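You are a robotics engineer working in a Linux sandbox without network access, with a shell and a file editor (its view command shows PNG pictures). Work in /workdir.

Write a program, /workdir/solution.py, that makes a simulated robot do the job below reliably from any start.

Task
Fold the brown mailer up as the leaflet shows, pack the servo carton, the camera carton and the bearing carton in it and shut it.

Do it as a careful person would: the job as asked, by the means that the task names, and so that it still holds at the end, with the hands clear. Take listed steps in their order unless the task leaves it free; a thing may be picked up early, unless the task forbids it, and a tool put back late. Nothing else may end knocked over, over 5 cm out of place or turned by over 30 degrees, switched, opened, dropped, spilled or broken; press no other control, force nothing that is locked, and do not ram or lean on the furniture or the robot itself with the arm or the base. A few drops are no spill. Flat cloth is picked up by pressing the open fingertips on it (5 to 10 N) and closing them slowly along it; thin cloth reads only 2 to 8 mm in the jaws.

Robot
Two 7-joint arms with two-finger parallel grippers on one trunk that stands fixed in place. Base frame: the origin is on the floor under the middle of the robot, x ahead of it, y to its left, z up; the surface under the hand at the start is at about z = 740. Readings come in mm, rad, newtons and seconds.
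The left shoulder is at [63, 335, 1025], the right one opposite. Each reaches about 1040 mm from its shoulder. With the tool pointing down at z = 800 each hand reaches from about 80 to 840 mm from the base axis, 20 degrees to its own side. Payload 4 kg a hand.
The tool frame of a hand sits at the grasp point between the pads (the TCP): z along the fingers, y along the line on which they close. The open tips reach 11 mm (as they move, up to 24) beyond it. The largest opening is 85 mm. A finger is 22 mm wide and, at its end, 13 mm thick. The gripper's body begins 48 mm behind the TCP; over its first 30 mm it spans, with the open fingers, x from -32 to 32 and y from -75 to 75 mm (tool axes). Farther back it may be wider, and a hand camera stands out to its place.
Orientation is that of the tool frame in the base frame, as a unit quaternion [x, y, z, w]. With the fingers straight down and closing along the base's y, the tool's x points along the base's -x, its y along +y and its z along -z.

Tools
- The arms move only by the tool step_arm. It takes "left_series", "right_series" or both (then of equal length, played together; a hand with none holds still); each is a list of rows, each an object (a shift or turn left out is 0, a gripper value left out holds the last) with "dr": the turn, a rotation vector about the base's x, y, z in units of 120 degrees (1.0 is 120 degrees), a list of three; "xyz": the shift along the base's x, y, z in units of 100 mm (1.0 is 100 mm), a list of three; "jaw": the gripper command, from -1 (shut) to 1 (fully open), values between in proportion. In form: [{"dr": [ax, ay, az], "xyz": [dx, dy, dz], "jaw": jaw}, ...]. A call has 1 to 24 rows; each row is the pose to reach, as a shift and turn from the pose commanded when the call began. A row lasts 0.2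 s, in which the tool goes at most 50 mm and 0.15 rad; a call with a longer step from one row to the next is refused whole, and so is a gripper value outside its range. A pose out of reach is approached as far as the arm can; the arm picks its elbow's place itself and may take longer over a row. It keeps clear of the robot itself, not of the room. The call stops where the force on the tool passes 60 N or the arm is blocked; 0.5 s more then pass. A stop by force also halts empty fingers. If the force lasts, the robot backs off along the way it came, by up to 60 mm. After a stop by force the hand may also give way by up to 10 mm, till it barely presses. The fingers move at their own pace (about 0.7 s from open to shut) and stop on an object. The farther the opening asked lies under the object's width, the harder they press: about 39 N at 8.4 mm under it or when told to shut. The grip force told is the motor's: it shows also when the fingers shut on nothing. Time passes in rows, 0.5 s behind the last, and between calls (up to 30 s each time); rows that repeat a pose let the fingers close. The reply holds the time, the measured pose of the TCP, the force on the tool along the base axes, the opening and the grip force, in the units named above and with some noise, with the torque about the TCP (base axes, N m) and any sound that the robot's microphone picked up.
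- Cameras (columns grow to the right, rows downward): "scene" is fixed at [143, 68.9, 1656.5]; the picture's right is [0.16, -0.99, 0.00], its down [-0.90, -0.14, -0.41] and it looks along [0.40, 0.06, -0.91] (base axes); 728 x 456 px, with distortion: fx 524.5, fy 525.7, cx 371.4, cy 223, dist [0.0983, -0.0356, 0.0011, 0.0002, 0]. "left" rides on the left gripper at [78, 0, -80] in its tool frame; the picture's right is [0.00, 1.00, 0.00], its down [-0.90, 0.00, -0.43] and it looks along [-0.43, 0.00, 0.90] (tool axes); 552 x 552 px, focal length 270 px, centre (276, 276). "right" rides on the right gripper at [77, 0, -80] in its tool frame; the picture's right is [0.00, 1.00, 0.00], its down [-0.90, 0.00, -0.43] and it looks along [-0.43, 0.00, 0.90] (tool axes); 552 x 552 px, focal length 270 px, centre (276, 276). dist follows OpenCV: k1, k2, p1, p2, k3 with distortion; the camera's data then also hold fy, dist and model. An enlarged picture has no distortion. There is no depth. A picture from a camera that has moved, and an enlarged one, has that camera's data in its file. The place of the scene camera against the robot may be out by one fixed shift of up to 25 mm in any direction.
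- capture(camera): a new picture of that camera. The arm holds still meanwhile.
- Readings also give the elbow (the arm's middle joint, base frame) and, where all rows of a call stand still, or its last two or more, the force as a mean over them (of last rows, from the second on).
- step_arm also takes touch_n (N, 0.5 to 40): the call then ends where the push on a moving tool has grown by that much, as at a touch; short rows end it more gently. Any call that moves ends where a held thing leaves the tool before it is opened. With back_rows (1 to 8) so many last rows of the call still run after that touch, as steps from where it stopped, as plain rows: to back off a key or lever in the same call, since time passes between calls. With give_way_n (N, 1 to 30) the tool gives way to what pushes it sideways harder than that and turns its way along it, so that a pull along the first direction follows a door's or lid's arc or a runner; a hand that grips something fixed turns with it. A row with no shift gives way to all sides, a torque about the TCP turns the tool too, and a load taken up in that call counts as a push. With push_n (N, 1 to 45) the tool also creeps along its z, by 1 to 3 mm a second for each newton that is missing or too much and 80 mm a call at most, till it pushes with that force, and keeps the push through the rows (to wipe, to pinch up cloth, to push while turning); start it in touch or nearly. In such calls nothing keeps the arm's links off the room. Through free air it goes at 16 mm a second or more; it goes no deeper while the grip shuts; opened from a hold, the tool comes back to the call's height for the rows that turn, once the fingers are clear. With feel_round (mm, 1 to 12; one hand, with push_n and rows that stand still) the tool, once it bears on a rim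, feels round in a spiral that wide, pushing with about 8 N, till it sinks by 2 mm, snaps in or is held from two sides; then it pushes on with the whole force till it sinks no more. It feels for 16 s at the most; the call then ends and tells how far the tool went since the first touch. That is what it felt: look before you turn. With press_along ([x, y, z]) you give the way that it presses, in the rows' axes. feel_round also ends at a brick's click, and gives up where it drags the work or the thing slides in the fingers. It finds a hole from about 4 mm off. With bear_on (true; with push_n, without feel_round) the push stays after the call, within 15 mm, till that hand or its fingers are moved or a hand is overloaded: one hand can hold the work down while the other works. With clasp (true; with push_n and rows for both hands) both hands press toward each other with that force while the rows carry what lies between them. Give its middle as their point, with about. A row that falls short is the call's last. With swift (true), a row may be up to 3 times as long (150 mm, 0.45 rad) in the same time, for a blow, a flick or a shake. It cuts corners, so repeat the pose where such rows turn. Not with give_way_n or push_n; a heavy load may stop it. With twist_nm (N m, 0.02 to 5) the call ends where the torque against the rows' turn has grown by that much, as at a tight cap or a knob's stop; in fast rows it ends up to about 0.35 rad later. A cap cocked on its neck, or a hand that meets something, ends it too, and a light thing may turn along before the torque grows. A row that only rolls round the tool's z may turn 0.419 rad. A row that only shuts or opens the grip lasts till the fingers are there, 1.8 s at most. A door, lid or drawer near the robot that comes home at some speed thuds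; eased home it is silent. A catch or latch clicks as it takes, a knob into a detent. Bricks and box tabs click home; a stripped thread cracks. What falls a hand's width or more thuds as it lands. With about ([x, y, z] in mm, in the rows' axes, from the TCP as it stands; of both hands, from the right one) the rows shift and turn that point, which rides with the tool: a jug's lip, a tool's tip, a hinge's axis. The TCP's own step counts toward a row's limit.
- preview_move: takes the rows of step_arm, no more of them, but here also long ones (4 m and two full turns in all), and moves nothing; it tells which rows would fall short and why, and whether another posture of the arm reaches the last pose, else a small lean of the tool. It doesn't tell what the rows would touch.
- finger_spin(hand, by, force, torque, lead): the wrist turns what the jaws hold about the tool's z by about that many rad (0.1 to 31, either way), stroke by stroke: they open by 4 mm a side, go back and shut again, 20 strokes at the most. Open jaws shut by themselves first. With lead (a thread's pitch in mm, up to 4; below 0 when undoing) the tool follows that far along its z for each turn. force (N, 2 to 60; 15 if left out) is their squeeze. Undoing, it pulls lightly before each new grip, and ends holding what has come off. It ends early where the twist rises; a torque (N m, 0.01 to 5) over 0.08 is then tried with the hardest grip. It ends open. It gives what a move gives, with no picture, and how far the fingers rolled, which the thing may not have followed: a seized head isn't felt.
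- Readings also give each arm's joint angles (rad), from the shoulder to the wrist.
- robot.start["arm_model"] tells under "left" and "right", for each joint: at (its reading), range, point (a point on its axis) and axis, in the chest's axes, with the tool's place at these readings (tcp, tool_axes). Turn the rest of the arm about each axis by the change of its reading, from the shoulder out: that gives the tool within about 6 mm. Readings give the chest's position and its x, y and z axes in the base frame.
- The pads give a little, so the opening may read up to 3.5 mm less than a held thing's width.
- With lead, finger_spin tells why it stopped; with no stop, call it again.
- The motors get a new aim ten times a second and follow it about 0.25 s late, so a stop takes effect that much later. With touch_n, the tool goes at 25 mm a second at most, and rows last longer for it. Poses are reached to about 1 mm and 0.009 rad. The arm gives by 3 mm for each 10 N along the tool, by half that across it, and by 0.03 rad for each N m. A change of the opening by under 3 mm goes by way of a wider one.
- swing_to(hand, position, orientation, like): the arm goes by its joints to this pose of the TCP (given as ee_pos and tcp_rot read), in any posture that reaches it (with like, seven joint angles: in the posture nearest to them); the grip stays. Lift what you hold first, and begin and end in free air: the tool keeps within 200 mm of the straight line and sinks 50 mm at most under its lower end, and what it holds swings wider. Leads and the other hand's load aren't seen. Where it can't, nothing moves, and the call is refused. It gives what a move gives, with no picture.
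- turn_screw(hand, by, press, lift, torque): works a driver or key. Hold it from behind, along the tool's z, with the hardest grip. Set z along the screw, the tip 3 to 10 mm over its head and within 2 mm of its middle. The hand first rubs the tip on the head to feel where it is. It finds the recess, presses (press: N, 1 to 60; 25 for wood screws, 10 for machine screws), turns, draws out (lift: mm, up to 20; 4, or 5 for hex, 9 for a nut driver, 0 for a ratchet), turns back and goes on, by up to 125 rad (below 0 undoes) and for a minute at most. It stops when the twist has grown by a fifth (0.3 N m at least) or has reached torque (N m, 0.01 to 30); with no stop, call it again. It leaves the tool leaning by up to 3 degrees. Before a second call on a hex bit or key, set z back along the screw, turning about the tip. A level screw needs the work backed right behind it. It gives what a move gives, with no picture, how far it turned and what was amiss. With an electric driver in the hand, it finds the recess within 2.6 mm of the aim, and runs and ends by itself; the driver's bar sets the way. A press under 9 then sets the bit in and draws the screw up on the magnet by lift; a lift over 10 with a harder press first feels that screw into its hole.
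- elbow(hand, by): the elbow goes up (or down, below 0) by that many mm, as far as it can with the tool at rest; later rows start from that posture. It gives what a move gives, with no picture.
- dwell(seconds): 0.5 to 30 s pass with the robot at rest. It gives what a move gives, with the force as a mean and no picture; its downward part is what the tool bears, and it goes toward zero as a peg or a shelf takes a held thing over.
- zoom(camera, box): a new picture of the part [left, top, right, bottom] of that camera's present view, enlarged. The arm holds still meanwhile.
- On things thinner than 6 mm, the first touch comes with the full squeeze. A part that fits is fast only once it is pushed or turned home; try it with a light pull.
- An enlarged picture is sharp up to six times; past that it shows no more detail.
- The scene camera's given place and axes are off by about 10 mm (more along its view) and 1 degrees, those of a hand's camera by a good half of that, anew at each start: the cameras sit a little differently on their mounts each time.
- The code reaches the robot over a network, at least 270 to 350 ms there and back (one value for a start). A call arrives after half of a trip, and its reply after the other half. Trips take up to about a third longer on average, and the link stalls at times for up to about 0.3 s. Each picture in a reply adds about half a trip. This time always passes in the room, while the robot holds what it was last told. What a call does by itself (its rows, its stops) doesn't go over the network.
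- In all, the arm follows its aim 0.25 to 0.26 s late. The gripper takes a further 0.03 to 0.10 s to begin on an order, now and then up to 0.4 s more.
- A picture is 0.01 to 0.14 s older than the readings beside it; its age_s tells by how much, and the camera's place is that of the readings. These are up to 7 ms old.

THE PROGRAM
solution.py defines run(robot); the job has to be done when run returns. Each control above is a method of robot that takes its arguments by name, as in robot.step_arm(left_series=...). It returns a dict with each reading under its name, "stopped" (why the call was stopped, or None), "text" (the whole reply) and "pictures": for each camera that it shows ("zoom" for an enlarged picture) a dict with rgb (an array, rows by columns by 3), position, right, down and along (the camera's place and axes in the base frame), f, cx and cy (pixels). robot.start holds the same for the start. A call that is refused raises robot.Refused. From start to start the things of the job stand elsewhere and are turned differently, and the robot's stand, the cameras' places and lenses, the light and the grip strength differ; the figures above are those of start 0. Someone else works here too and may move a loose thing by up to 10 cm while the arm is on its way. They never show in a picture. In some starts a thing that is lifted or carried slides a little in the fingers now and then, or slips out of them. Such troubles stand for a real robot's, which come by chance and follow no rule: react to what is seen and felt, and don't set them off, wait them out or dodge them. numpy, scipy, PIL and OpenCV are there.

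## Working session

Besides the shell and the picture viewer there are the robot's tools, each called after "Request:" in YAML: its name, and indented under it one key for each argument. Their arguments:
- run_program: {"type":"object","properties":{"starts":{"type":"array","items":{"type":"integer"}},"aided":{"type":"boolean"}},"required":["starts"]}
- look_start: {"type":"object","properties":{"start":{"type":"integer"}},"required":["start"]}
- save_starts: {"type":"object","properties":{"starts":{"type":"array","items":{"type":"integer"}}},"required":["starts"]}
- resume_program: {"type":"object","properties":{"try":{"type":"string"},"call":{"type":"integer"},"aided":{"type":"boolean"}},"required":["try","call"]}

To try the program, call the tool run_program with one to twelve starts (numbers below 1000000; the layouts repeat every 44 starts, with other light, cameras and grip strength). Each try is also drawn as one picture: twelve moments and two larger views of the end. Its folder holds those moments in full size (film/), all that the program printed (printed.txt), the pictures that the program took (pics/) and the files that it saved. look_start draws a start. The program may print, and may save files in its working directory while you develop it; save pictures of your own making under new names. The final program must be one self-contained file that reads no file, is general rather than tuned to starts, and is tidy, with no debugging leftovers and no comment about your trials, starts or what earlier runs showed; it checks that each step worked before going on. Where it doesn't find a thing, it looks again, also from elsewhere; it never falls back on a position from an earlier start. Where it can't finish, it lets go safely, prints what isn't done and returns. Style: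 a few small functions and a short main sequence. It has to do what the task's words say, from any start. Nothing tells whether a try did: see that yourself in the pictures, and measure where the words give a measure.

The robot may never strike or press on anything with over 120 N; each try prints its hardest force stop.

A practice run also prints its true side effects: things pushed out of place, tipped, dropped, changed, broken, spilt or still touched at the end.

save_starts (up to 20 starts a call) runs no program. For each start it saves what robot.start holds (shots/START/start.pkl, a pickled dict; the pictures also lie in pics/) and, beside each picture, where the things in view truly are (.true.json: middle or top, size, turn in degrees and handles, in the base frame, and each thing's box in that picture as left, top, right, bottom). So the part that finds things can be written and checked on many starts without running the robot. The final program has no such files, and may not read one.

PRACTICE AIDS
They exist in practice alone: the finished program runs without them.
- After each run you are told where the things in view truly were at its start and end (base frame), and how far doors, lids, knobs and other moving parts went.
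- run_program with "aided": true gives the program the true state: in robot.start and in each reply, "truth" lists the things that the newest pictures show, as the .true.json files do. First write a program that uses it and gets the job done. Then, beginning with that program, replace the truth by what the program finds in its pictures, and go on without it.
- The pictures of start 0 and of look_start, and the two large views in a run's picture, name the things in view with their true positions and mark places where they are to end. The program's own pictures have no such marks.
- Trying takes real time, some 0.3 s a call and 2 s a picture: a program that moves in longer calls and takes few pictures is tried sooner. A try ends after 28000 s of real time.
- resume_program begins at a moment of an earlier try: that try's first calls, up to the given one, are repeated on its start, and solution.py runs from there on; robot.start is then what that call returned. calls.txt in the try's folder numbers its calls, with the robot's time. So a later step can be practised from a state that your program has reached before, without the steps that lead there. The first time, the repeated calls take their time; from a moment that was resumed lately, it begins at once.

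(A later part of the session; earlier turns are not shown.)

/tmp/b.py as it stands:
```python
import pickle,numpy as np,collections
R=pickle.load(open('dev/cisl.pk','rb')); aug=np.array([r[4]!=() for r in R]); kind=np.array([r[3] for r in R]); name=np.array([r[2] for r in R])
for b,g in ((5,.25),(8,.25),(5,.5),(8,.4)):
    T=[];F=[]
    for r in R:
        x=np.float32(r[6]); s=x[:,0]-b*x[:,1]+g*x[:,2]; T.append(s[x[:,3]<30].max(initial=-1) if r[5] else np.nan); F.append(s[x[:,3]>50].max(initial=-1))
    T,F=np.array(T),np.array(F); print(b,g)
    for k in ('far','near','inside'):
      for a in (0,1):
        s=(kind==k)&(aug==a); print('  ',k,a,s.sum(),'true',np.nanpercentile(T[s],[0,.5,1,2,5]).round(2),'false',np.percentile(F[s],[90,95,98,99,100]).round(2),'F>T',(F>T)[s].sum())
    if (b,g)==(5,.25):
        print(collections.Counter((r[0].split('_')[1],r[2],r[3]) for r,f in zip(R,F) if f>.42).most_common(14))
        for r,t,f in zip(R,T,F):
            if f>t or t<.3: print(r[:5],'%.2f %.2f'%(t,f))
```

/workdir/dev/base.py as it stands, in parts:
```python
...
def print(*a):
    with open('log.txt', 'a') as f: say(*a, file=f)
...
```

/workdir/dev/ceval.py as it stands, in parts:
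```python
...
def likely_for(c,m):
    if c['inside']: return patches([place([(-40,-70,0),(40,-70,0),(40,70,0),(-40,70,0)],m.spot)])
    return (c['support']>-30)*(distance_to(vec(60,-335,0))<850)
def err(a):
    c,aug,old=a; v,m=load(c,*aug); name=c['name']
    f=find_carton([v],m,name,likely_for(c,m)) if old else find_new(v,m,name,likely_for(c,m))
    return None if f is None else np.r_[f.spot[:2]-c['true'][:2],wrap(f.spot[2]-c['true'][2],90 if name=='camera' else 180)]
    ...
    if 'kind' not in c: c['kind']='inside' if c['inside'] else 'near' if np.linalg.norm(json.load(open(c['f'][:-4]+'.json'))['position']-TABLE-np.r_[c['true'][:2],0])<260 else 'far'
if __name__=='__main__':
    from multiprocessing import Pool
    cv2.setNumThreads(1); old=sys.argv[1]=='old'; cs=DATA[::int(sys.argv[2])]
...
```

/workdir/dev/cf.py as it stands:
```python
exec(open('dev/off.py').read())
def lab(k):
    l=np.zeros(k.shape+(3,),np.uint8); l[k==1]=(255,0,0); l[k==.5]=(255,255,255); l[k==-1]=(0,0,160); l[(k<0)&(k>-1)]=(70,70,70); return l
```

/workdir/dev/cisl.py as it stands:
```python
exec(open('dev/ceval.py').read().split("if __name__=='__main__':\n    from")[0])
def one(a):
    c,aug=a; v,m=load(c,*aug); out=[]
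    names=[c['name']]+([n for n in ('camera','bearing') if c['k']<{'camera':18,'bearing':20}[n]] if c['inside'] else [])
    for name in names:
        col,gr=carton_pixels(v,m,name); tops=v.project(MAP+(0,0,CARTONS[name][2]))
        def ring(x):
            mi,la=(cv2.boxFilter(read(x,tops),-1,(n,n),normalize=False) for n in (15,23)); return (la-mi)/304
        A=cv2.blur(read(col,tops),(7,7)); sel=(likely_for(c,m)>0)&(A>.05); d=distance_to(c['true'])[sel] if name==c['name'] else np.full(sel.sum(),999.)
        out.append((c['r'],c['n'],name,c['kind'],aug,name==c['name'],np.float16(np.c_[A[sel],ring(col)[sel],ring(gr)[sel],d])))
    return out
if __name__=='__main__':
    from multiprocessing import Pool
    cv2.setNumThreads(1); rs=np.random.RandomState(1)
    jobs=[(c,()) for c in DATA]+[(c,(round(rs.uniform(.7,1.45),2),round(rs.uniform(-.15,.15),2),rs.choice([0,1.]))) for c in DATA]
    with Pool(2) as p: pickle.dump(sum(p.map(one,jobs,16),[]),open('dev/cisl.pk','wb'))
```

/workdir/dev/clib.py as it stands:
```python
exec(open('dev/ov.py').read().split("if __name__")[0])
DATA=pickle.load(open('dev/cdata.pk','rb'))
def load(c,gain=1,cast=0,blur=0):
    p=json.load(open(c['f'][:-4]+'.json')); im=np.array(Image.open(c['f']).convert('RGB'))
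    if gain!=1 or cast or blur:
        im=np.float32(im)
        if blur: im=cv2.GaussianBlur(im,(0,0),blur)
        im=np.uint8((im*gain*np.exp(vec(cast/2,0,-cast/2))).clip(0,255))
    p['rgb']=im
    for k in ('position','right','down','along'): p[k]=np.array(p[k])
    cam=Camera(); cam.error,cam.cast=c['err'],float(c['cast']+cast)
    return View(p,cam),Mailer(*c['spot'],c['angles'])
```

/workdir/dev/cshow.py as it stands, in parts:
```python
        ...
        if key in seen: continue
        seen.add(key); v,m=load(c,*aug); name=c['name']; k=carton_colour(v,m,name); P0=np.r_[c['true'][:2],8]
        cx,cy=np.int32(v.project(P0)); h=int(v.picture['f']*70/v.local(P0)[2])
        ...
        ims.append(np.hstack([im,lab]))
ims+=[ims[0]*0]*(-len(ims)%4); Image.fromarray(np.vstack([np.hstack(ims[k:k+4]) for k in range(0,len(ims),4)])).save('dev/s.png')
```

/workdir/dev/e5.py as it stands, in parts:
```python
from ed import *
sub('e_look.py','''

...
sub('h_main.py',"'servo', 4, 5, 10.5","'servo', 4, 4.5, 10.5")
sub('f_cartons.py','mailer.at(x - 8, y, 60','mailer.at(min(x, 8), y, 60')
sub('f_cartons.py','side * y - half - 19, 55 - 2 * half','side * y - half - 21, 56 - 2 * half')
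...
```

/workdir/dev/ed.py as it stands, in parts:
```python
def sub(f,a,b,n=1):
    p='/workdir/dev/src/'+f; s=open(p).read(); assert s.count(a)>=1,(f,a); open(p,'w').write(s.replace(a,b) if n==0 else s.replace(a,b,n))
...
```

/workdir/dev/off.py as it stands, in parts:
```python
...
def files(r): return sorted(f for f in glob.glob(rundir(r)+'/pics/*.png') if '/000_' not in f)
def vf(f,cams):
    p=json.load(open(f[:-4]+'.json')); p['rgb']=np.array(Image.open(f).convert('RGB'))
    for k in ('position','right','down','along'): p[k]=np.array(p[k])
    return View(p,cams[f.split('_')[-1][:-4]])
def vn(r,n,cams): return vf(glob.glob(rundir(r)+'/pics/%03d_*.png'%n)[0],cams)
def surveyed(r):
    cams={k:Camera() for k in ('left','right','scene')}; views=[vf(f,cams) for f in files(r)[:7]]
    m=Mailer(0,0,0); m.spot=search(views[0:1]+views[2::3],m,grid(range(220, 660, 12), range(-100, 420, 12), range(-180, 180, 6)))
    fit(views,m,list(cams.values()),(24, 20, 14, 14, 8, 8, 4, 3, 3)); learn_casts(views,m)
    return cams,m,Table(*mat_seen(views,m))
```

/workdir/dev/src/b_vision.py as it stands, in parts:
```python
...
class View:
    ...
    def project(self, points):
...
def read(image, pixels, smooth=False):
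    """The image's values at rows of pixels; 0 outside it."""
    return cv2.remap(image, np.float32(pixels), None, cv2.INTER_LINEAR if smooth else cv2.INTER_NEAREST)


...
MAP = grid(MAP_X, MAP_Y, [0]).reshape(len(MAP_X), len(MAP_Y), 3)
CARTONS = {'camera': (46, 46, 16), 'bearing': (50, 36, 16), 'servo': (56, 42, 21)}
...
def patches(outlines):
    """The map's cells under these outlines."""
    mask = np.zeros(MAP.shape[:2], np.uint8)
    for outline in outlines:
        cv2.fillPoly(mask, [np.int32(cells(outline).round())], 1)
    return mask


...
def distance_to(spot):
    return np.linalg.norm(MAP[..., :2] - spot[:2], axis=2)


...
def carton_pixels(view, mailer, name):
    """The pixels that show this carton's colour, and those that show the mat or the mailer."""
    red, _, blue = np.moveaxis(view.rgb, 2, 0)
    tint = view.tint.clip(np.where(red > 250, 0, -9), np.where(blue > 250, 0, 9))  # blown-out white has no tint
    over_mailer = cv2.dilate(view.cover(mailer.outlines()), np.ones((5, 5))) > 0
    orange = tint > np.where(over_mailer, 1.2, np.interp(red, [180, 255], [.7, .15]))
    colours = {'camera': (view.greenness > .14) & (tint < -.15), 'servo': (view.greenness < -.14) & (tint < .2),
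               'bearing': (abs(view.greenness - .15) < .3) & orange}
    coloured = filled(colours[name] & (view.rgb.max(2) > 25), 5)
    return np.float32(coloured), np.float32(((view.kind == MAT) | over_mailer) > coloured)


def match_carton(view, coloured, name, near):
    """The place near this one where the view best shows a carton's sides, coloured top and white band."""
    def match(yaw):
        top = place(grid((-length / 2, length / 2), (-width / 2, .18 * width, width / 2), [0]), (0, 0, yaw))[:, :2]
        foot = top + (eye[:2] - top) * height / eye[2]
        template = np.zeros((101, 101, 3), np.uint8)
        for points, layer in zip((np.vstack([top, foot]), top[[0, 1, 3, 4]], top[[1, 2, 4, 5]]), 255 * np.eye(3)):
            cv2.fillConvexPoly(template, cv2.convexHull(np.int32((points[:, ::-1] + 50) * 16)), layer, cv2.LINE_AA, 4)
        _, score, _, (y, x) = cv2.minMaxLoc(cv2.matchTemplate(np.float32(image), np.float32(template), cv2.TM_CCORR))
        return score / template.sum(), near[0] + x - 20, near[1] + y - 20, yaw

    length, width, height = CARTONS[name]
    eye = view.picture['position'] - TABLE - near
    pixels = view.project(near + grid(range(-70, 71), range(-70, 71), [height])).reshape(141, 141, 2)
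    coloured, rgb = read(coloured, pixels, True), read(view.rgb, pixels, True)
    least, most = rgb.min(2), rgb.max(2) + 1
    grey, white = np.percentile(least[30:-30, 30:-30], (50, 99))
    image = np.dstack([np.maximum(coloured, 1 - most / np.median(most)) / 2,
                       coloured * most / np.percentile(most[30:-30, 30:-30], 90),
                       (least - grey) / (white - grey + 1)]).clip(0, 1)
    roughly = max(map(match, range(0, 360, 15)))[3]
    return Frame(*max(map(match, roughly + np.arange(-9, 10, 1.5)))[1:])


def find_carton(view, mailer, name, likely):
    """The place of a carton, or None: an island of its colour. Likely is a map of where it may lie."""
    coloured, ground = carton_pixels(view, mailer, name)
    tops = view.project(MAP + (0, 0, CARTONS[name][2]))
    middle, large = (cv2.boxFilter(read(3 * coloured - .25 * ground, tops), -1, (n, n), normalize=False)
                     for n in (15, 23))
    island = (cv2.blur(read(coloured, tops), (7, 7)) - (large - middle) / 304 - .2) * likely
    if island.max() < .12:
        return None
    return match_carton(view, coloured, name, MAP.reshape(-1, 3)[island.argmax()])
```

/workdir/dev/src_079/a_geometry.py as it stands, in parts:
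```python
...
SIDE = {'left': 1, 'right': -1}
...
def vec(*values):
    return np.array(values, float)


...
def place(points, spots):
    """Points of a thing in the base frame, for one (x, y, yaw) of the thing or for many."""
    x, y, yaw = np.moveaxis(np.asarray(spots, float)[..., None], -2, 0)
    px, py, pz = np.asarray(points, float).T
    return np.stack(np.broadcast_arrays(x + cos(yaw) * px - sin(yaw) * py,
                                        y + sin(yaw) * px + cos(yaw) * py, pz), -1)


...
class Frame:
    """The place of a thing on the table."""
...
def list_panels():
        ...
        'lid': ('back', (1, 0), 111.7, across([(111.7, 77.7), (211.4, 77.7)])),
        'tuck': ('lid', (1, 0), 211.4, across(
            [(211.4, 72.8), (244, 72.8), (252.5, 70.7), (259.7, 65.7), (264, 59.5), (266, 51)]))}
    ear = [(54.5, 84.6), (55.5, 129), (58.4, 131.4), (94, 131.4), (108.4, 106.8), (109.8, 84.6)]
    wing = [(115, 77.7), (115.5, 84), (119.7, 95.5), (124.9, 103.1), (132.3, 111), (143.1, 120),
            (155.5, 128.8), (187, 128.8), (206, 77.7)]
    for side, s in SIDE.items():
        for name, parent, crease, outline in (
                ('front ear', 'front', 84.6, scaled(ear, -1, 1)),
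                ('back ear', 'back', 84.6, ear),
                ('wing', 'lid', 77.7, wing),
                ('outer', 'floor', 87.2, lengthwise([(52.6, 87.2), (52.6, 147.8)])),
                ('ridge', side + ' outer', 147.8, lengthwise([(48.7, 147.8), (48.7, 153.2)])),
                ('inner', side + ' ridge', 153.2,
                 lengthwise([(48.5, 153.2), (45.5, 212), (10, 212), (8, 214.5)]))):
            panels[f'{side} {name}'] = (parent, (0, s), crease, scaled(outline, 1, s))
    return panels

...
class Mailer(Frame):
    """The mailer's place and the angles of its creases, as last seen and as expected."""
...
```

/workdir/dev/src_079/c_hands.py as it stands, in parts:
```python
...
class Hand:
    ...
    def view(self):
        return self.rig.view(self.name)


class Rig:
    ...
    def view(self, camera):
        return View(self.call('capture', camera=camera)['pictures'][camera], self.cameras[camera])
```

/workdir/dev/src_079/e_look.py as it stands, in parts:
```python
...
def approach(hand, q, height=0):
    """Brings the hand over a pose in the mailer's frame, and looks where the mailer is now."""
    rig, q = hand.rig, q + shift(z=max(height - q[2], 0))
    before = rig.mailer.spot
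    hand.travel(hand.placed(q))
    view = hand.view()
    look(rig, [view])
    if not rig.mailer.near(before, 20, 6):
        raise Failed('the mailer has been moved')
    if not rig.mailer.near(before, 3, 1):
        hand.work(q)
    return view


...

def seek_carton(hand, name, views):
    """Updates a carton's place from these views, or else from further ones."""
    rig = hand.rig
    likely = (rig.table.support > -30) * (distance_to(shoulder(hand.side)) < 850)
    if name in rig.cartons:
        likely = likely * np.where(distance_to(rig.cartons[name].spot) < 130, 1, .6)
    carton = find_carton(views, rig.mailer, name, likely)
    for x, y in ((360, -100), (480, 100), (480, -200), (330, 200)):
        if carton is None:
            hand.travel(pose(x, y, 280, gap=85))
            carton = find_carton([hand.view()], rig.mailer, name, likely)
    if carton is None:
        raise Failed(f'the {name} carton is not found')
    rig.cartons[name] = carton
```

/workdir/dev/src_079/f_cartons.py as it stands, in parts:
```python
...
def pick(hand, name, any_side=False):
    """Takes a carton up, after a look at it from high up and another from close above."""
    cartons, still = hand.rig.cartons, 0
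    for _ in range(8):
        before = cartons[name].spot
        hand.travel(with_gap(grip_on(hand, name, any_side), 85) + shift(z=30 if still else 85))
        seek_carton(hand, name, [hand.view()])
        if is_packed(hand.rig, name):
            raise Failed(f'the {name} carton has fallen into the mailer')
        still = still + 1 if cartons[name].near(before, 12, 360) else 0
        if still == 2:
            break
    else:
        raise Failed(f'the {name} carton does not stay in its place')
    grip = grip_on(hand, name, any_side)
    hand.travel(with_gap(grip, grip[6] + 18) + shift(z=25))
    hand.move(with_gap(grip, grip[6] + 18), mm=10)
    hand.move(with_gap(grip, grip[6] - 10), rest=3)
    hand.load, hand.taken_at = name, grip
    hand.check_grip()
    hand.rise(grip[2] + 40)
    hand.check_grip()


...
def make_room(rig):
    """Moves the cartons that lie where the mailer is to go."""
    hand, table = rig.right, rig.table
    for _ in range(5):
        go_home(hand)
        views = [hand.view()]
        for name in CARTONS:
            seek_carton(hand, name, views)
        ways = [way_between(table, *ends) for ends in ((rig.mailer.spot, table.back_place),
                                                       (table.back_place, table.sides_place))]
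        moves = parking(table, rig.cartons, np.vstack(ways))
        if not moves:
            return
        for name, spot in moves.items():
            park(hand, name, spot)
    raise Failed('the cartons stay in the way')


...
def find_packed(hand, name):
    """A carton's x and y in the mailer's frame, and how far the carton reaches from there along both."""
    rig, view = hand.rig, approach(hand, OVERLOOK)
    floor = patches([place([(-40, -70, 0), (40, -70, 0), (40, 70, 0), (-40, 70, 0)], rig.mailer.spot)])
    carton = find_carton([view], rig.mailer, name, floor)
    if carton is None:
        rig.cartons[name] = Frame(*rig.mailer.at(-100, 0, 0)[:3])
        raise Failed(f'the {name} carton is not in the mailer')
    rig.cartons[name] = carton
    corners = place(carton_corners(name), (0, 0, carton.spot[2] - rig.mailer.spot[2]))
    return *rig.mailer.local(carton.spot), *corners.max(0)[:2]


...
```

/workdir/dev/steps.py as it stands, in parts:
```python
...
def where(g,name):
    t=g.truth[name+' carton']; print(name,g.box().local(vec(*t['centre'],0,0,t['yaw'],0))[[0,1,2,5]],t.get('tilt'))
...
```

```bash
cd /workdir; cat > /tmp/c.py <<'E'
exec(open('dev/ceval.py').read().split("if __name__=='__main__':\n    from")[0])
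R=pickle.load(open('dev/cisl.pk','rb')); idx={(c['r'],c['n']):c for c in DATA}; idx3={(c['r'],c['n'],c['name']):c for c in DATA}; ims=[]; seen=set()
def F(r):
    x=np.float32(r[6]); s=x[:,0]-5*x[:,1]+.25*x[:,2]; return s[x[:,3]>50].max(initial=-1)
for r in sorted(R,key=F,reverse=True):
    key=(r[0].split('_')[1],r[3])
    if r[4]!=() or key in seen or len(ims)>=15: continue
    seen.add(key); c=idx3.get(r[:3]) or idx[r[:2]]; v,m=load(c); name=r[2]; col,gr=carton_pixels(v,m,name); tops=v.project(MAP+(0,0,CARTONS[name][2]))
    mi,la=(cv2.boxFilter(read(5*col-.25*gr,tops),-1,(n,n),normalize=False) for n in (15,23)); s=(cv2.blur(read(col,tops),(7,7))-(la-mi)/304)*likely_for(c,m)*((distance_to(c['true'])>50)|(not r[5]))
    p=tops.reshape(-1,2)[s.argmax()]; im=v.picture['rgb'].copy(); e=cv2.morphologyEx(np.uint8(col),cv2.MORPH_GRADIENT,np.ones((2,2),np.uint8)); im[e>0]=(0,255,0); cv2.circle(im,tuple(np.int32(p)),25,(255,0,0),2)
    cv2.putText(im,'%s %d %s %.2f'%(*r[:3],F(r)),(2,25),0,.9,(255,255,0),2); ims.append(cv2.resize(im,(300,300),interpolation=cv2.INTER_AREA))
Image.fromarray(np.vstack([np.hstack(ims[k:k+5]) for k in range(0,15,5)])).save('dev/s.png')
E
python3 /tmp/c.py
```

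```text
(no output)
```

View /workdir/dev/s.png

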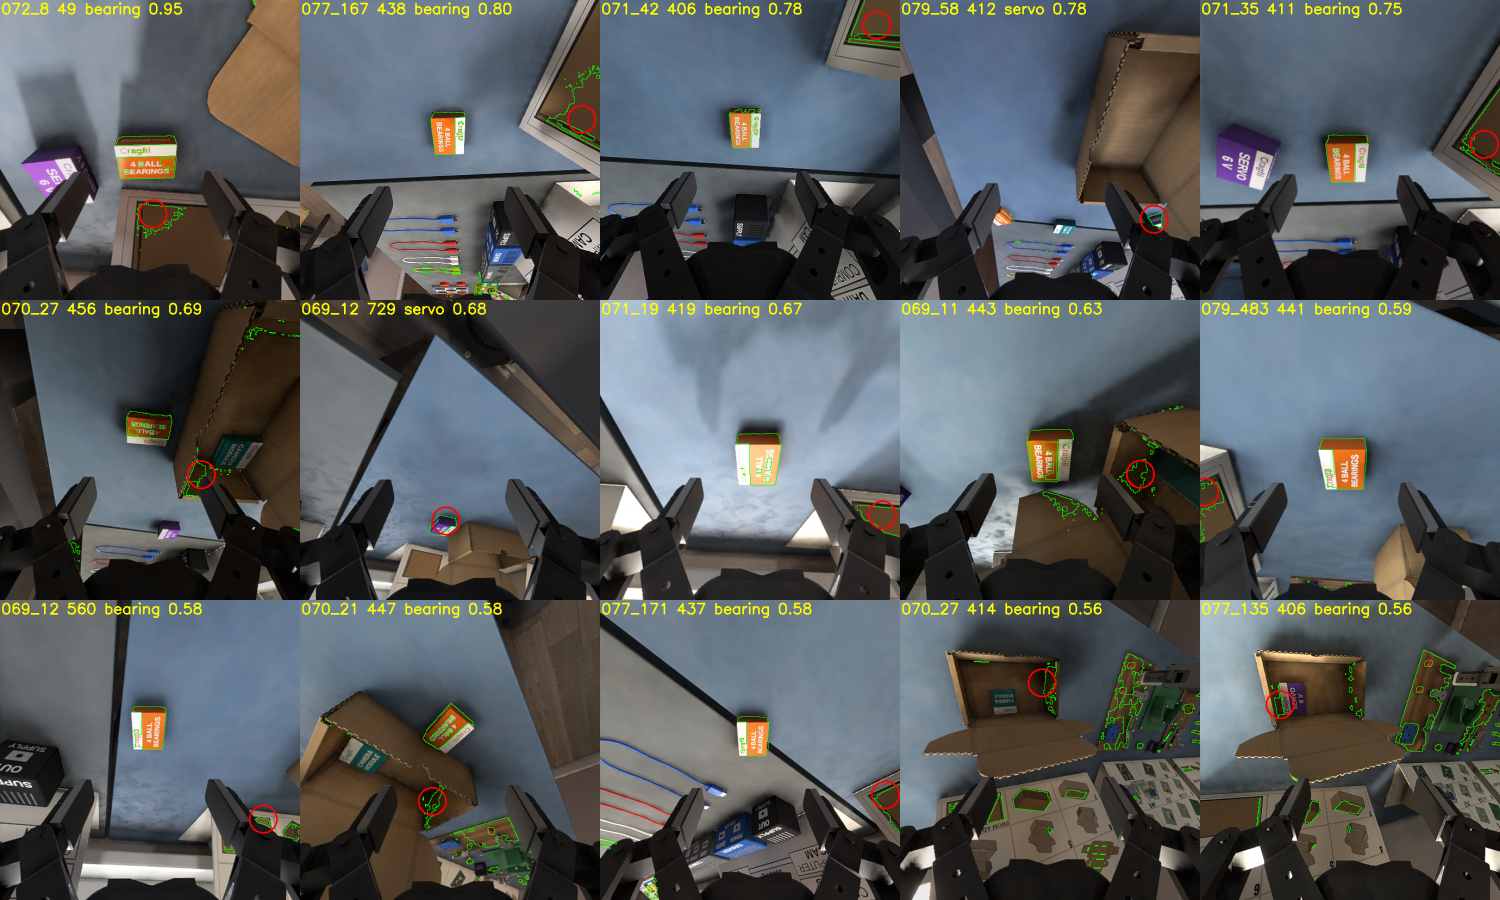

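```bash
cd /workdir; python3 - <<'E'
f='dev/src/b_vision.py'; s=open(f).read()
a="    orange = tint > np.where(over_mailer, 1.2, np.interp(red, [180, 255], [.7, .15]))\n"
b="    orange = tint > np.maximum(1.1 * over_mailer, np.interp(red, [50, 190, 255], [1.6, .8, .15]))\n"
assert a in s; open(f,'w').write(s.replace(a,b))
E
sed -i 's/for b,g in .*/for b,g in ((5,.25),(5,.4),(4,.3)):/; s/print(r\[:5\],/print(*r[:4],*r[4],/' /tmp/b.py
export OMP_NUM_THREADS=1 OPENBLAS_NUM_THREADS=1; python3 dev/cisl.py; python3 /tmp/b.py
```

```text
5 0.25
   far 0 818 true [-1.    0.25  0.3   0.45  0.64] false [-0.11 -0.03  0.2   0.25  0.78] F>T 1
   far 1 818 true [-1.   -1.   -1.   -1.    0.26] false [-0.06  0.11  0.23  0.27  0.79] F>T 2
   near 0 1051 true [0.37 0.63 0.66 0.74 0.83] false [-0.06  0.01  0.17  0.28  0.55] F>T 0
   near 1 1051 true [-1.   -1.    0.16  0.41  0.62] false [-0.01  0.08  0.2   0.3   0.49] F>T 1
   inside 0 1152 true [0.45 0.62 0.64 0.66 0.7 ] false [-1.   -1.   -1.   -1.   -0.06] F>T 0
   inside 1 1152 true [0.45 0.55 0.58 0.62 0.66] false [-1.   -1.   -1.   -1.    0.33] F>T 0
[(('9', 'bearing', 'near'), 4), (('12', 'servo', 'far'), 2), (('5', 'servo', 'far'), 2), (('58', 'servo', 'far'), 2), (('13', 'bearing', 'near'), 1), (('3', 'bearing', 'near'), 1), (('5', 'servo', 'near'), 1)]
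069_7 78 bearing far 0.28 -1.00
069_7 125 bearing far 0.29 -1.00
070_7 77 bearing far 0.25 -1.00
070_7 122 bearing far 0.28 -1.00
071_34 31 bearing far -1.00 -1.00
076_139 125 bearing far 0.27 -1.00
076_142 128 bearing far -1.00 -1.00
077_173 34 bearing far -1.00 -1.00
077_173 53 bearing far 0.24 -1.00
079_58 412 servo far 0.49 0.78
069_1 31 bearing far 0.8 0.15 0.0 -1.00 -1.00
069_11 486 bearing near 0.71 -0.0 0.0 -1.00 -1.00
069_13 487 bearing near 0.7 0.14 1.0 0.21 -1.00
069_17 111 bearing far 0.79 -0.14 1.0 -1.00 -1.00
069_5 78 bearing far 0.73 0.1 1.0 -1.00 -1.00
069_5 124 bearing far 0.85 -0.11 0.0 -1.00 -1.00
069_7 125 bearing far 0.72 0.08 1.0 0.25 -1.00
069_9 127 bearing far 1.44 -0.13 1.0 0.20 0.27
069_9 448 bearing near 0.75 -0.03 1.0 -1.00 -1.00
070_18 31 bearing far 0.71 0.06 0.0 0.29 -1.00
070_23 31 bearing far 0.75 0.12 1.0 -1.00 -1.00
070_23 115 bearing far 0.84 0.08 0.0 -1.00 -1.00
070_26 31 bearing far 0.75 0.14 1.0 -1.00 -1.00
070_27 48 bearing far 0.85 0.0 0.0 -1.00 -1.00
070_27 98 bearing far 0.87 -0.11 0.0 -1.00 -1.00
070_27 427 bearing near 0.79 0.1 1.0 -1.00 -1.00
070_28 32 bearing far 1.31 -0.0 1.0 -1.00 -1.00
070_28 113 bearing far 0.75 0.14 1.0 -1.00 -1.00
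070_28 439 bearing near 1.4 0.03 0.0 0.37 0.40
070_7 77 bearing far 0.84 0.13 0.0 0.25 -1.00
071_19 63 bearing far 0.85 0.04 1.0 -1.00 -1.00
071_32 63 bearing far 1.41 0.04 1.0 0.22 -1.00
071_34 31 bearing far 0.76 0.08 0.0 -1.00 -1.00
071_40 31 bearing far 0.72 0.05 1.0 -1.00 -1.00
072_1 449 bearing near 0.75 0.02 0.0 -1.00 -1.00
072_1 451 bearing near 0.73 0.06 1.0 -1.00 -1.00
072_10 76 bearing far 1.44 0.03 1.0 0.26 -1.00
072_10 123 bearing far 0.84 -0.13 1.0 -1.00 -1.00
072_11 31 bearing far 0.77 -0.07 1.0 -1.00 -1.00
072_8 85 bearing far 0.88 -0.04 0.0 -1.00 -1.00
074_1 78 bearing far 1.28 0.14 1.0 0.26 -1.00
074_1 438 bearing near 0.71 -0.1 1.0 -1.00 -1.00
074_14 31 bearing far 1.43 0.07 0.0 -1.00 -1.00
074_14 77 bearing far 1.37 0.11 1.0 -1.00 -1.00
074_23 31 bearing far 1.39 0.02 0.0 0.27 -1.00
074_23 438 bearing near 0.88 -0.12 0.0 -1.00 -1.00
074_5 123 bearing far 0.82 0.11 1.0 -1.00 -1.00
076_132 52 bearing near 0.73 0.02 1.0 0.22 -1.00
076_132 109 bearing far 0.81 -0.11 0.0 0.29 -1.00
076_135 54 bearing far 1.26 0.02 0.0 -1.00 -1.00
076_135 99 bearing far 1.42 0.14 0.0 -1.00 -1.00
076_136 31 bearing far 0.88 -0.12 1.0 -1.00 -1.00
076_139 125 bearing far 0.83 -0.15 1.0 -1.00 -1.00
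076_140 121 bearing far 0.85 0.06 1.0 -1.00 -1.00
076_142 31 bearing far 0.85 0.05 0.0 -1.00 -1.00
076_142 54 bearing near 0.86 -0.01 0.0 0.29 -1.00
076_142 128 bearing far 0.71 -0.02 0.0 -1.00 -1.00
076_159 49 bearing far 0.83 -0.15 1.0 -1.00 -1.00
076_160 31 bearing far 0.72 0.1 0.0 -1.00 -1.00
076_160 106 bearing far 0.8 0.12 1.0 -1.00 -1.00
077_135 53 bearing far 0.72 0.12 1.0 -1.00 -1.00
077_135 98 bearing far 0.88 0.12 1.0 -1.00 -1.00
077_173 34 bearing far 1.29 -0.0 1.0 -1.00 -1.00
077_173 53 bearing far 1.12 -0.02 1.0 -1.00 -1.00
077_173 103 bearing far 1.18 -0.05 0.0 -1.00 -1.00
077_173 105 bearing near 0.76 -0.11 1.0 -1.00 -1.00
077_173 107 bearing near 0.86 -0.1 1.0 -1.00 -1.00
077_173 126 bearing far 1.27 -0.11 0.0 -1.00 -1.00
077_173 466 bearing near 1.35 -0.07 0.0 0.10 -1.00
079_140 77 bearing far 1.43 0.07 0.0 0.30 -1.00
079_49 79 bearing far 0.83 0.11 1.0 0.29 -1.00
079_49 140 bearing far 0.71 -0.03 0.0 -1.00 -1.00
079_58 412 servo far 1.23 0.03 1.0 0.48 0.79
079_81 452 bearing near 0.82 -0.02 1.0 -1.00 -1.00
5 0.4
   far 0 818 true [-1.    0.36  0.41  0.58  0.75] false [0.01 0.09 0.26 0.33 0.86] F>T 1
   far 1 818 true [-1.   -1.   -1.   -1.    0.35] false [0.05 0.2  0.3  0.35 0.87] F>T 2
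   near 0 1051 true [0.51 0.73 0.79 0.85 0.95] false [0.06 0.12 0.24 0.38 0.6 ] F>T 0
   near 1 1051 true [-1.   -1.    0.2   0.52  0.72] false [0.1  0.17 0.27 0.39 0.55] F>T 0
   inside 0 1152 true [0.6  0.76 0.79 0.81 0.84] false [-1.   -1.   -1.   -1.    0.08] F>T 0
   inside 1 1152 true [0.6  0.7  0.73 0.77 0.8 ] false [-1.   -1.   -1.   -1.    0.48] F>T 0
4 0.3
   far 0 818 true [-1.    0.29  0.34  0.49  0.67] false [0.01 0.09 0.23 0.29 0.83] F>T 1
   far 1 818 true [-1.   -1.   -1.   -1.    0.29] false [0.06 0.18 0.25 0.32 0.83] F>T 2
   near 0 1051 true [0.42 0.66 0.7  0.77 0.87] false [0.05 0.12 0.23 0.32 0.57] F>T 0
   near 1 1051 true [-1.   -1.    0.17  0.46  0.65] false [0.1  0.17 0.26 0.35 0.52] F>T 1
   inside 0 1152 true [0.5  0.67 0.69 0.71 0.75] false [-1.   -1.   -1.   -1.    0.06] F>T 0
   inside 1 1152 true [0.5  0.6  0.63 0.67 0.71] false [-1.   -1.   -1.   -1.    0.38] F>T 0
```

```bash
cd /workdir; sed -i 's/np.interp(red, \[50, 190, 255\], \[1.6, .8, .15\])/np.interp(red, [50, 170, 240], [1.6, .8, .15])/' dev/src/b_vision.py
sed -i "s/rs.uniform(.7,1.45)/rs.uniform(.7 if c['inside'] else 1.05,1.45)/" dev/cisl.py
sed -i 's/for b,g in .*/for b,g in ((5,.25),):/' /tmp/b.py
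export OMP_NUM_THREADS=1 OPENBLAS_NUM_THREADS=1; python3 dev/cisl.py; python3 /tmp/b.py
```

```text
5 0.25
   far 0 818 true [0.25 0.32 0.49 0.61 0.81] false [-0.09  0.09  0.28  0.39  0.78] F>T 1
   far 1 818 true [-1.   -1.    0.08  0.28  0.43] false [0.17 0.27 0.42 0.58 0.9 ] F>T 5
   near 0 1051 true [0.53 0.65 0.69 0.81 0.89] false [-0.04  0.06  0.23  0.3   0.79] F>T 0
   near 1 1051 true [-1.    0.38  0.49  0.6   0.73] false [0.14 0.26 0.4  0.48 0.65] F>T 1
   inside 0 1152 true [0.45 0.65 0.66 0.67 0.7 ] false [-1.   -1.   -1.   -1.   -0.06] F>T 0
   inside 1 1152 true [0.45 0.55 0.59 0.62 0.68] false [-1.   -1.   -1.   -1.    0.33] F>T 0
[(('33', 'bearing', 'far'), 7), (('3', 'bearing', 'near'), 6), (('9', 'bearing', 'near'), 5), (('12', 'servo', 'far'), 2), (('5', 'servo', 'far'), 2), (('20', 'bearing', 'far'), 2), (('58', 'servo', 'far'), 2), (('11', 'bearing', 'near'), 2), (('21', 'bearing', 'near'), 2), (('4', 'bearing', 'near'), 2), (('169', 'bearing', 'near'), 2), (('172', 'bearing', 'far'), 2), (('13', 'bearing', 'near'), 1), (('9', 'bearing', 'far'), 1)]
070_7 77 bearing far 0.25 -1.00
077_173 34 bearing far 0.28 -1.00
077_173 53 bearing far 0.26 -1.00
079_58 412 servo far 0.49 0.78
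069_1 78 bearing far 1.22 0.06 1.0 0.30 -1.00
069_9 127 bearing far 1.45 -0.13 1.0 0.18 0.33
070_23 68 bearing far 1.3 -0.03 1.0 0.29 -1.00
070_28 32 bearing far 1.38 -0.0 1.0 0.08 0.48
070_28 439 bearing near 1.42 0.03 0.0 0.32 0.43
071_32 63 bearing far 1.43 0.04 1.0 0.23 0.12
071_32 108 bearing far 1.38 -0.14 1.0 0.27 0.11
072_10 76 bearing far 1.44 0.03 1.0 0.26 0.20
072_14 36 bearing near 1.39 0.04 1.0 -1.00 -1.00
072_14 125 bearing far 1.22 0.07 0.0 -1.00 -1.00
072_5 78 bearing far 1.35 0.09 1.0 0.28 -1.00
074_1 78 bearing far 1.36 0.14 1.0 -1.00 0.28
074_14 77 bearing far 1.41 0.11 1.0 -1.00 -1.00
074_23 31 bearing far 1.42 0.02 0.0 0.27 0.03
076_135 32 bearing far 1.36 -0.02 0.0 0.30 -1.00
076_135 54 bearing far 1.35 0.02 0.0 -1.00 -1.00
076_135 99 bearing far 1.43 0.14 0.0 -1.00 -1.00
076_139 125 bearing far 1.12 -0.15 1.0 0.28 -1.00
076_140 77 bearing far 1.37 -0.07 1.0 0.27 -1.00
077_172 31 bearing far 1.22 0.12 0.0 0.86 0.90
077_173 34 bearing far 1.36 -0.0 1.0 -1.00 -1.00
077_173 53 bearing far 1.28 -0.02 1.0 0.08 -1.00
077_173 103 bearing far 1.31 -0.05 0.0 -1.00 -1.00
077_173 126 bearing far 1.35 -0.11 0.0 0.10 -1.00
077_173 466 bearing near 1.39 -0.07 0.0 0.11 -1.00
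079_140 77 bearing far 1.44 0.07 0.0 -1.00 -1.00
079_58 412 servo far 1.33 0.03 1.0 0.49 0.79
```

```bash
cd /workdir; python3 - <<'E'
import sys; sys.path.insert(0,'dev')
from ed import sub
sub('b_vision.py','read(3 * coloured - .25 * ground, tops)','read(5 * coloured - .25 * ground, tops)')
sub('b_vision.py','(large - middle) / 304 - .2) * likely','(large - middle) / 304 - .15) * likely')
sub('e_look.py','def seek_carton(hand, name, views):\n    """Updates a carton\'s place from these views, or else from further ones."""','def seek_carton(hand, name, view):\n    """Updates a carton\'s place from this view, or else from further ones."""')
sub('e_look.py','find_carton(views, rig.mailer','find_carton(view, rig.mailer')
sub('e_look.py','find_carton([hand.view()], rig.mailer','find_carton(hand.view(), rig.mailer')
sub('f_cartons.py','seek_carton(hand, name, [hand.view()])','seek_carton(hand, name, hand.view())')
sub('f_cartons.py','        views = [hand.view()]\n        for name in CARTONS:\n            seek_carton(hand, name, views)','        view = hand.view()\n        for name in CARTONS:\n            seek_carton(hand, name, view)')
sub('f_cartons.py','find_carton([view], rig.mailer','find_carton(view, rig.mailer')
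E
sed -i 's/f=find_carton(\[v\],m,name,likely_for(c,m)) if old else find_new(v,m,name,likely_for(c,m))/f=find_carton(v,m,name,likely_for(c,m))/' dev/ceval.py; sed -i 's/k=carton_colour(v,m,name);/k=np.subtract(*carton_pixels(v,m,name));/' dev/cshow.py
cat > /tmp/a.py <<'E'
exec(open('dev/cf.py').read())
r='080_565'; cams,m,t=surveyed(r); likely=(t.support>-30)*(distance_to(vec(60,-335,0))<850)
for f in files(r)[7:20]:
    v=vf(f,cams); print(f[-13:],[(c:=find_carton(v,m,n,likely)) and c.spot for n in ('servo','camera','bearing')])
print('truth 375 -76 44 | 503 -65 66 -> 507 -104 13 | 659 -49 88')
r='080_537'; cams,m,t=surveyed(r)
m=Mailer(466,145,13,{'front':86,'back':85,'lid':7}|{f'{s} {n}':a for s in SIDE for n,a in {'front ear': 90, 'back ear': 90, 'outer': 90, 'ridge': 85, 'inner': 95}.items()})
for f in files(r)[-5:]:
    v=vf(f,cams); print(f[-13:],[(c:=find_carton(v,m,n,patches([place([(-40,-70,0),(40,-70,0),(40,70,0),(-40,70,0)],m.spot)]))) and c.spot for n in ('servo','camera','bearing')])
print('truth 488 104 12 | 470 190 13 | 481 145 12')
r='080_570'; cams,m,t=surveyed(r); m.spot=vec(480,154,11)
for n in (447,449,451,454,456,458,461,463,476,478): print(n,find_carton(vn(r,n,cams),m,'camera',t.support>-30).spot)
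r='080_549'; cams,m,t=surveyed(r); m.spot=vec(471,140,12)
for n in (375,377,398,400,402,419,421): print(n,find_carton(vn(r,n,cams),m,'servo',t.support>-30).spot)
E
python3 /tmp/a.py; export OMP_NUM_THREADS=1 OPENBLAS_NUM_THREADS=1; python3 dev/ceval.py new 1
```

```text
040_right.png [array([376. , -75. , 313.5]), array([504., -64., 156.]), array([661. , -49. , 181.5])]
042_right.png [array([376. , -75. , 313.5]), array([504., -64., 156.]), array([660. , -49. , 181.5])]
044_right.png [array([377., -75., 315.]), array([505. , -65. , 154.5]), array([660., -49., 177.])]
047_right.png [array([377., -76., 315.]), array([505. , -65. , 154.5]), array([660. , -49. , 178.5])]
050_right.png [array([376. , -74. , 313.5]), array([504. , -64. , 154.5]), array([ 781., -111.,  354.])]
059_right.png [array([376. , -75. , 313.5]), array([504., -65., 156.]), array([661., -49., 183.])]
062_right.png [array([377. , -75. , 313.5]), array([504., -64., 156.]), array([660. , -49. , 181.5])]
064_right.png [array([399. , -96. , 316.5]), array([503., -64., 156.]), array([659. , -49. , 178.5])]
066_right.png [array([394., -95., 297.]), array([503., -65., 156.]), array([658. , -49. , 178.5])]
082_right.png [array([376. , -75. , 313.5]), array([ 508. , -104. ,  193.5]), array([661., -49., 183.])]
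084_right.png [array([376. , -75. , 313.5]), array([ 508. , -104. ,  193.5]), array([660. , -49. , 181.5])]
087_right.png [array([377. , -75. , 313.5]), array([ 509. , -104. ,  193.5]), array([660., -49., 177.])]
089_right.png [array([377., -76., 315.]), array([ 509., -104.,  192.]), array([660. , -49. , 178.5])]
truth 375 -76 44 | 503 -65 66 -> 507 -104 13 | 659 -49 88
522_right.png [array([486., 104., 192.]), array([468., 191., 192.]), array([479., 146.,  12.])]
534_right.png [array([495., 105., 189.]), array([479. , 192. , 193.5]), array([482. , 146. ,  10.5])]
547_right.png [array([486., 104., 192.]), array([468., 190., 192.]), array([479., 146.,  12.])]
559_right.png [array([495., 105., 189.]), array([480. , 192. , 193.5]), array([482. , 146. ,  10.5])]
571_right.png [array([486., 104., 192.]), array([468., 190., 192.]), array([479., 146.,  12.])]
truth 488 104 12 | 470 190 13 | 481 145 12
447 [ 495. -200.   39.]
449 [ 495.  -200.    40.5]
451 [ 494.  -200.    40.5]
454 [ 495.  -200.    40.5]
456 [ 495.  -200.    40.5]
458 [ 494.  -200.    40.5]
461 [ 495.  -200.    40.5]
463 [ 495.  -200.    40.5]
476 [ 495.  -200.    40.5]
478 [ 495.  -200.    40.5]
375 [ 515. -160.   57.]
377 [ 514. -160.   57.]
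398 [446.  -46.   13.5]
400 [446. -46.  12.]
402 [445. -46.  12.]
419 [443.  -47.   10.5]
421 [442.  -47.   10.5]
new () {} 160s
  far     818 none   2  med 1.41  >4: 11 >7:  3 >30:  1 ang>6:  3
  near   1051 none   0  med 1.41  >4: 11 >7:  3 >30:  0 ang>6:  1
  inside  511 none   0  med 1.41  >4: 10 >7: 10 >30:  0 ang>6:  0
```

```bash
cd /workdir; python3 dev/cshow.py new far,near,inside 4.5; cat > /tmp/d.py <<'E'
exec(open('dev/ceval.py').read().split("if __name__=='__main__':\n    from")[0])
src=open('dev/src/b_vision.py').read(); a=src.index('def match_carton'); b=src.index('def find_carton')
exec(src[a:b].replace("return Frame(*max(map(match, roughly + np.arange(-9, 10, 1.5)))[1:])","return max(map(match, range(0,360,15)))").replace("roughly = max(map(match, range(0, 360, 15)))[3]",""))
R=pickle.load(open('dev/cisl.pk','rb')); idx={(c['r'],c['n']):c for c in DATA}; idx3={(c['r'],c['n'],c['name']):c for c in DATA}
def TF(r):
    x=np.float32(r[6]); s=x[:,0]-5*x[:,1]+.25*x[:,2]; return s[x[:,3]<30].max(initial=-1),s[x[:,3]>50].max(initial=-1)
def one(a):
    r,false=a; c=idx3.get(r[:3]) or idx[r[:2]]; v,m=load(c,*r[4]); name=r[2]; d=distance_to(c['true'])
    f=find_carton(v,m,name,likely_for(c,m)*((d>70)|(not r[5]) if false else d<30))
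    return (false,r[3],r[4]!=(),name,TF(r)[false],f[0] if f else np.nan)
jobs=[(r,1) for r in R if TF(r)[1]>.27]+[(r,0) for k,r in enumerate(R) if r[5] and (k%9==0 or TF(r)[0]<.5)]
from multiprocessing import Pool
cv2.setNumThreads(1)
with Pool(2) as p: O=p.map(one,jobs,8)
np.set_printoptions(precision=2)
for false in (0,1):
  for name in CARTONS:
    for aug in (0,1):
        s=np.array([o[4:] for o in O if o[0]==false and o[3]==name and o[2]==aug and o[5]==o[5]])
        if len(s): print('false' if false else 'true',name,aug,len(s),np.percentile(s[:,1],[0,2,5,10,50,90,100]))
E
export OMP_NUM_THREADS=1 OPENBLAS_NUM_THREADS=1; python3 /tmp/d.py
```

```text
true camera 0 103 [0.19 0.41 0.44 0.47 0.65 0.75 0.83]
true camera 1 108 [0.19 0.31 0.42 0.47 0.68 0.8  0.86]
true bearing 0 95 [0.28 0.33 0.35 0.48 0.71 0.79 0.83]
true bearing 1 123 [0.06 0.21 0.26 0.3  0.55 0.77 0.83]
true servo 0 93 [0.24 0.56 0.57 0.6  0.71 0.8  0.89]
true servo 1 86 [0.25 0.42 0.53 0.55 0.74 0.81 0.86]
false bearing 0 24 [0.26 0.26 0.26 0.27 0.33 0.46 0.51]
false bearing 1 80 [0.18 0.21 0.24 0.25 0.29 0.46 0.62]
false servo 0 6 [0.18 0.18 0.18 0.18 0.22 0.25 0.26]
false servo 1 7 [0.1  0.11 0.12 0.13 0.24 0.31 0.34]
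```

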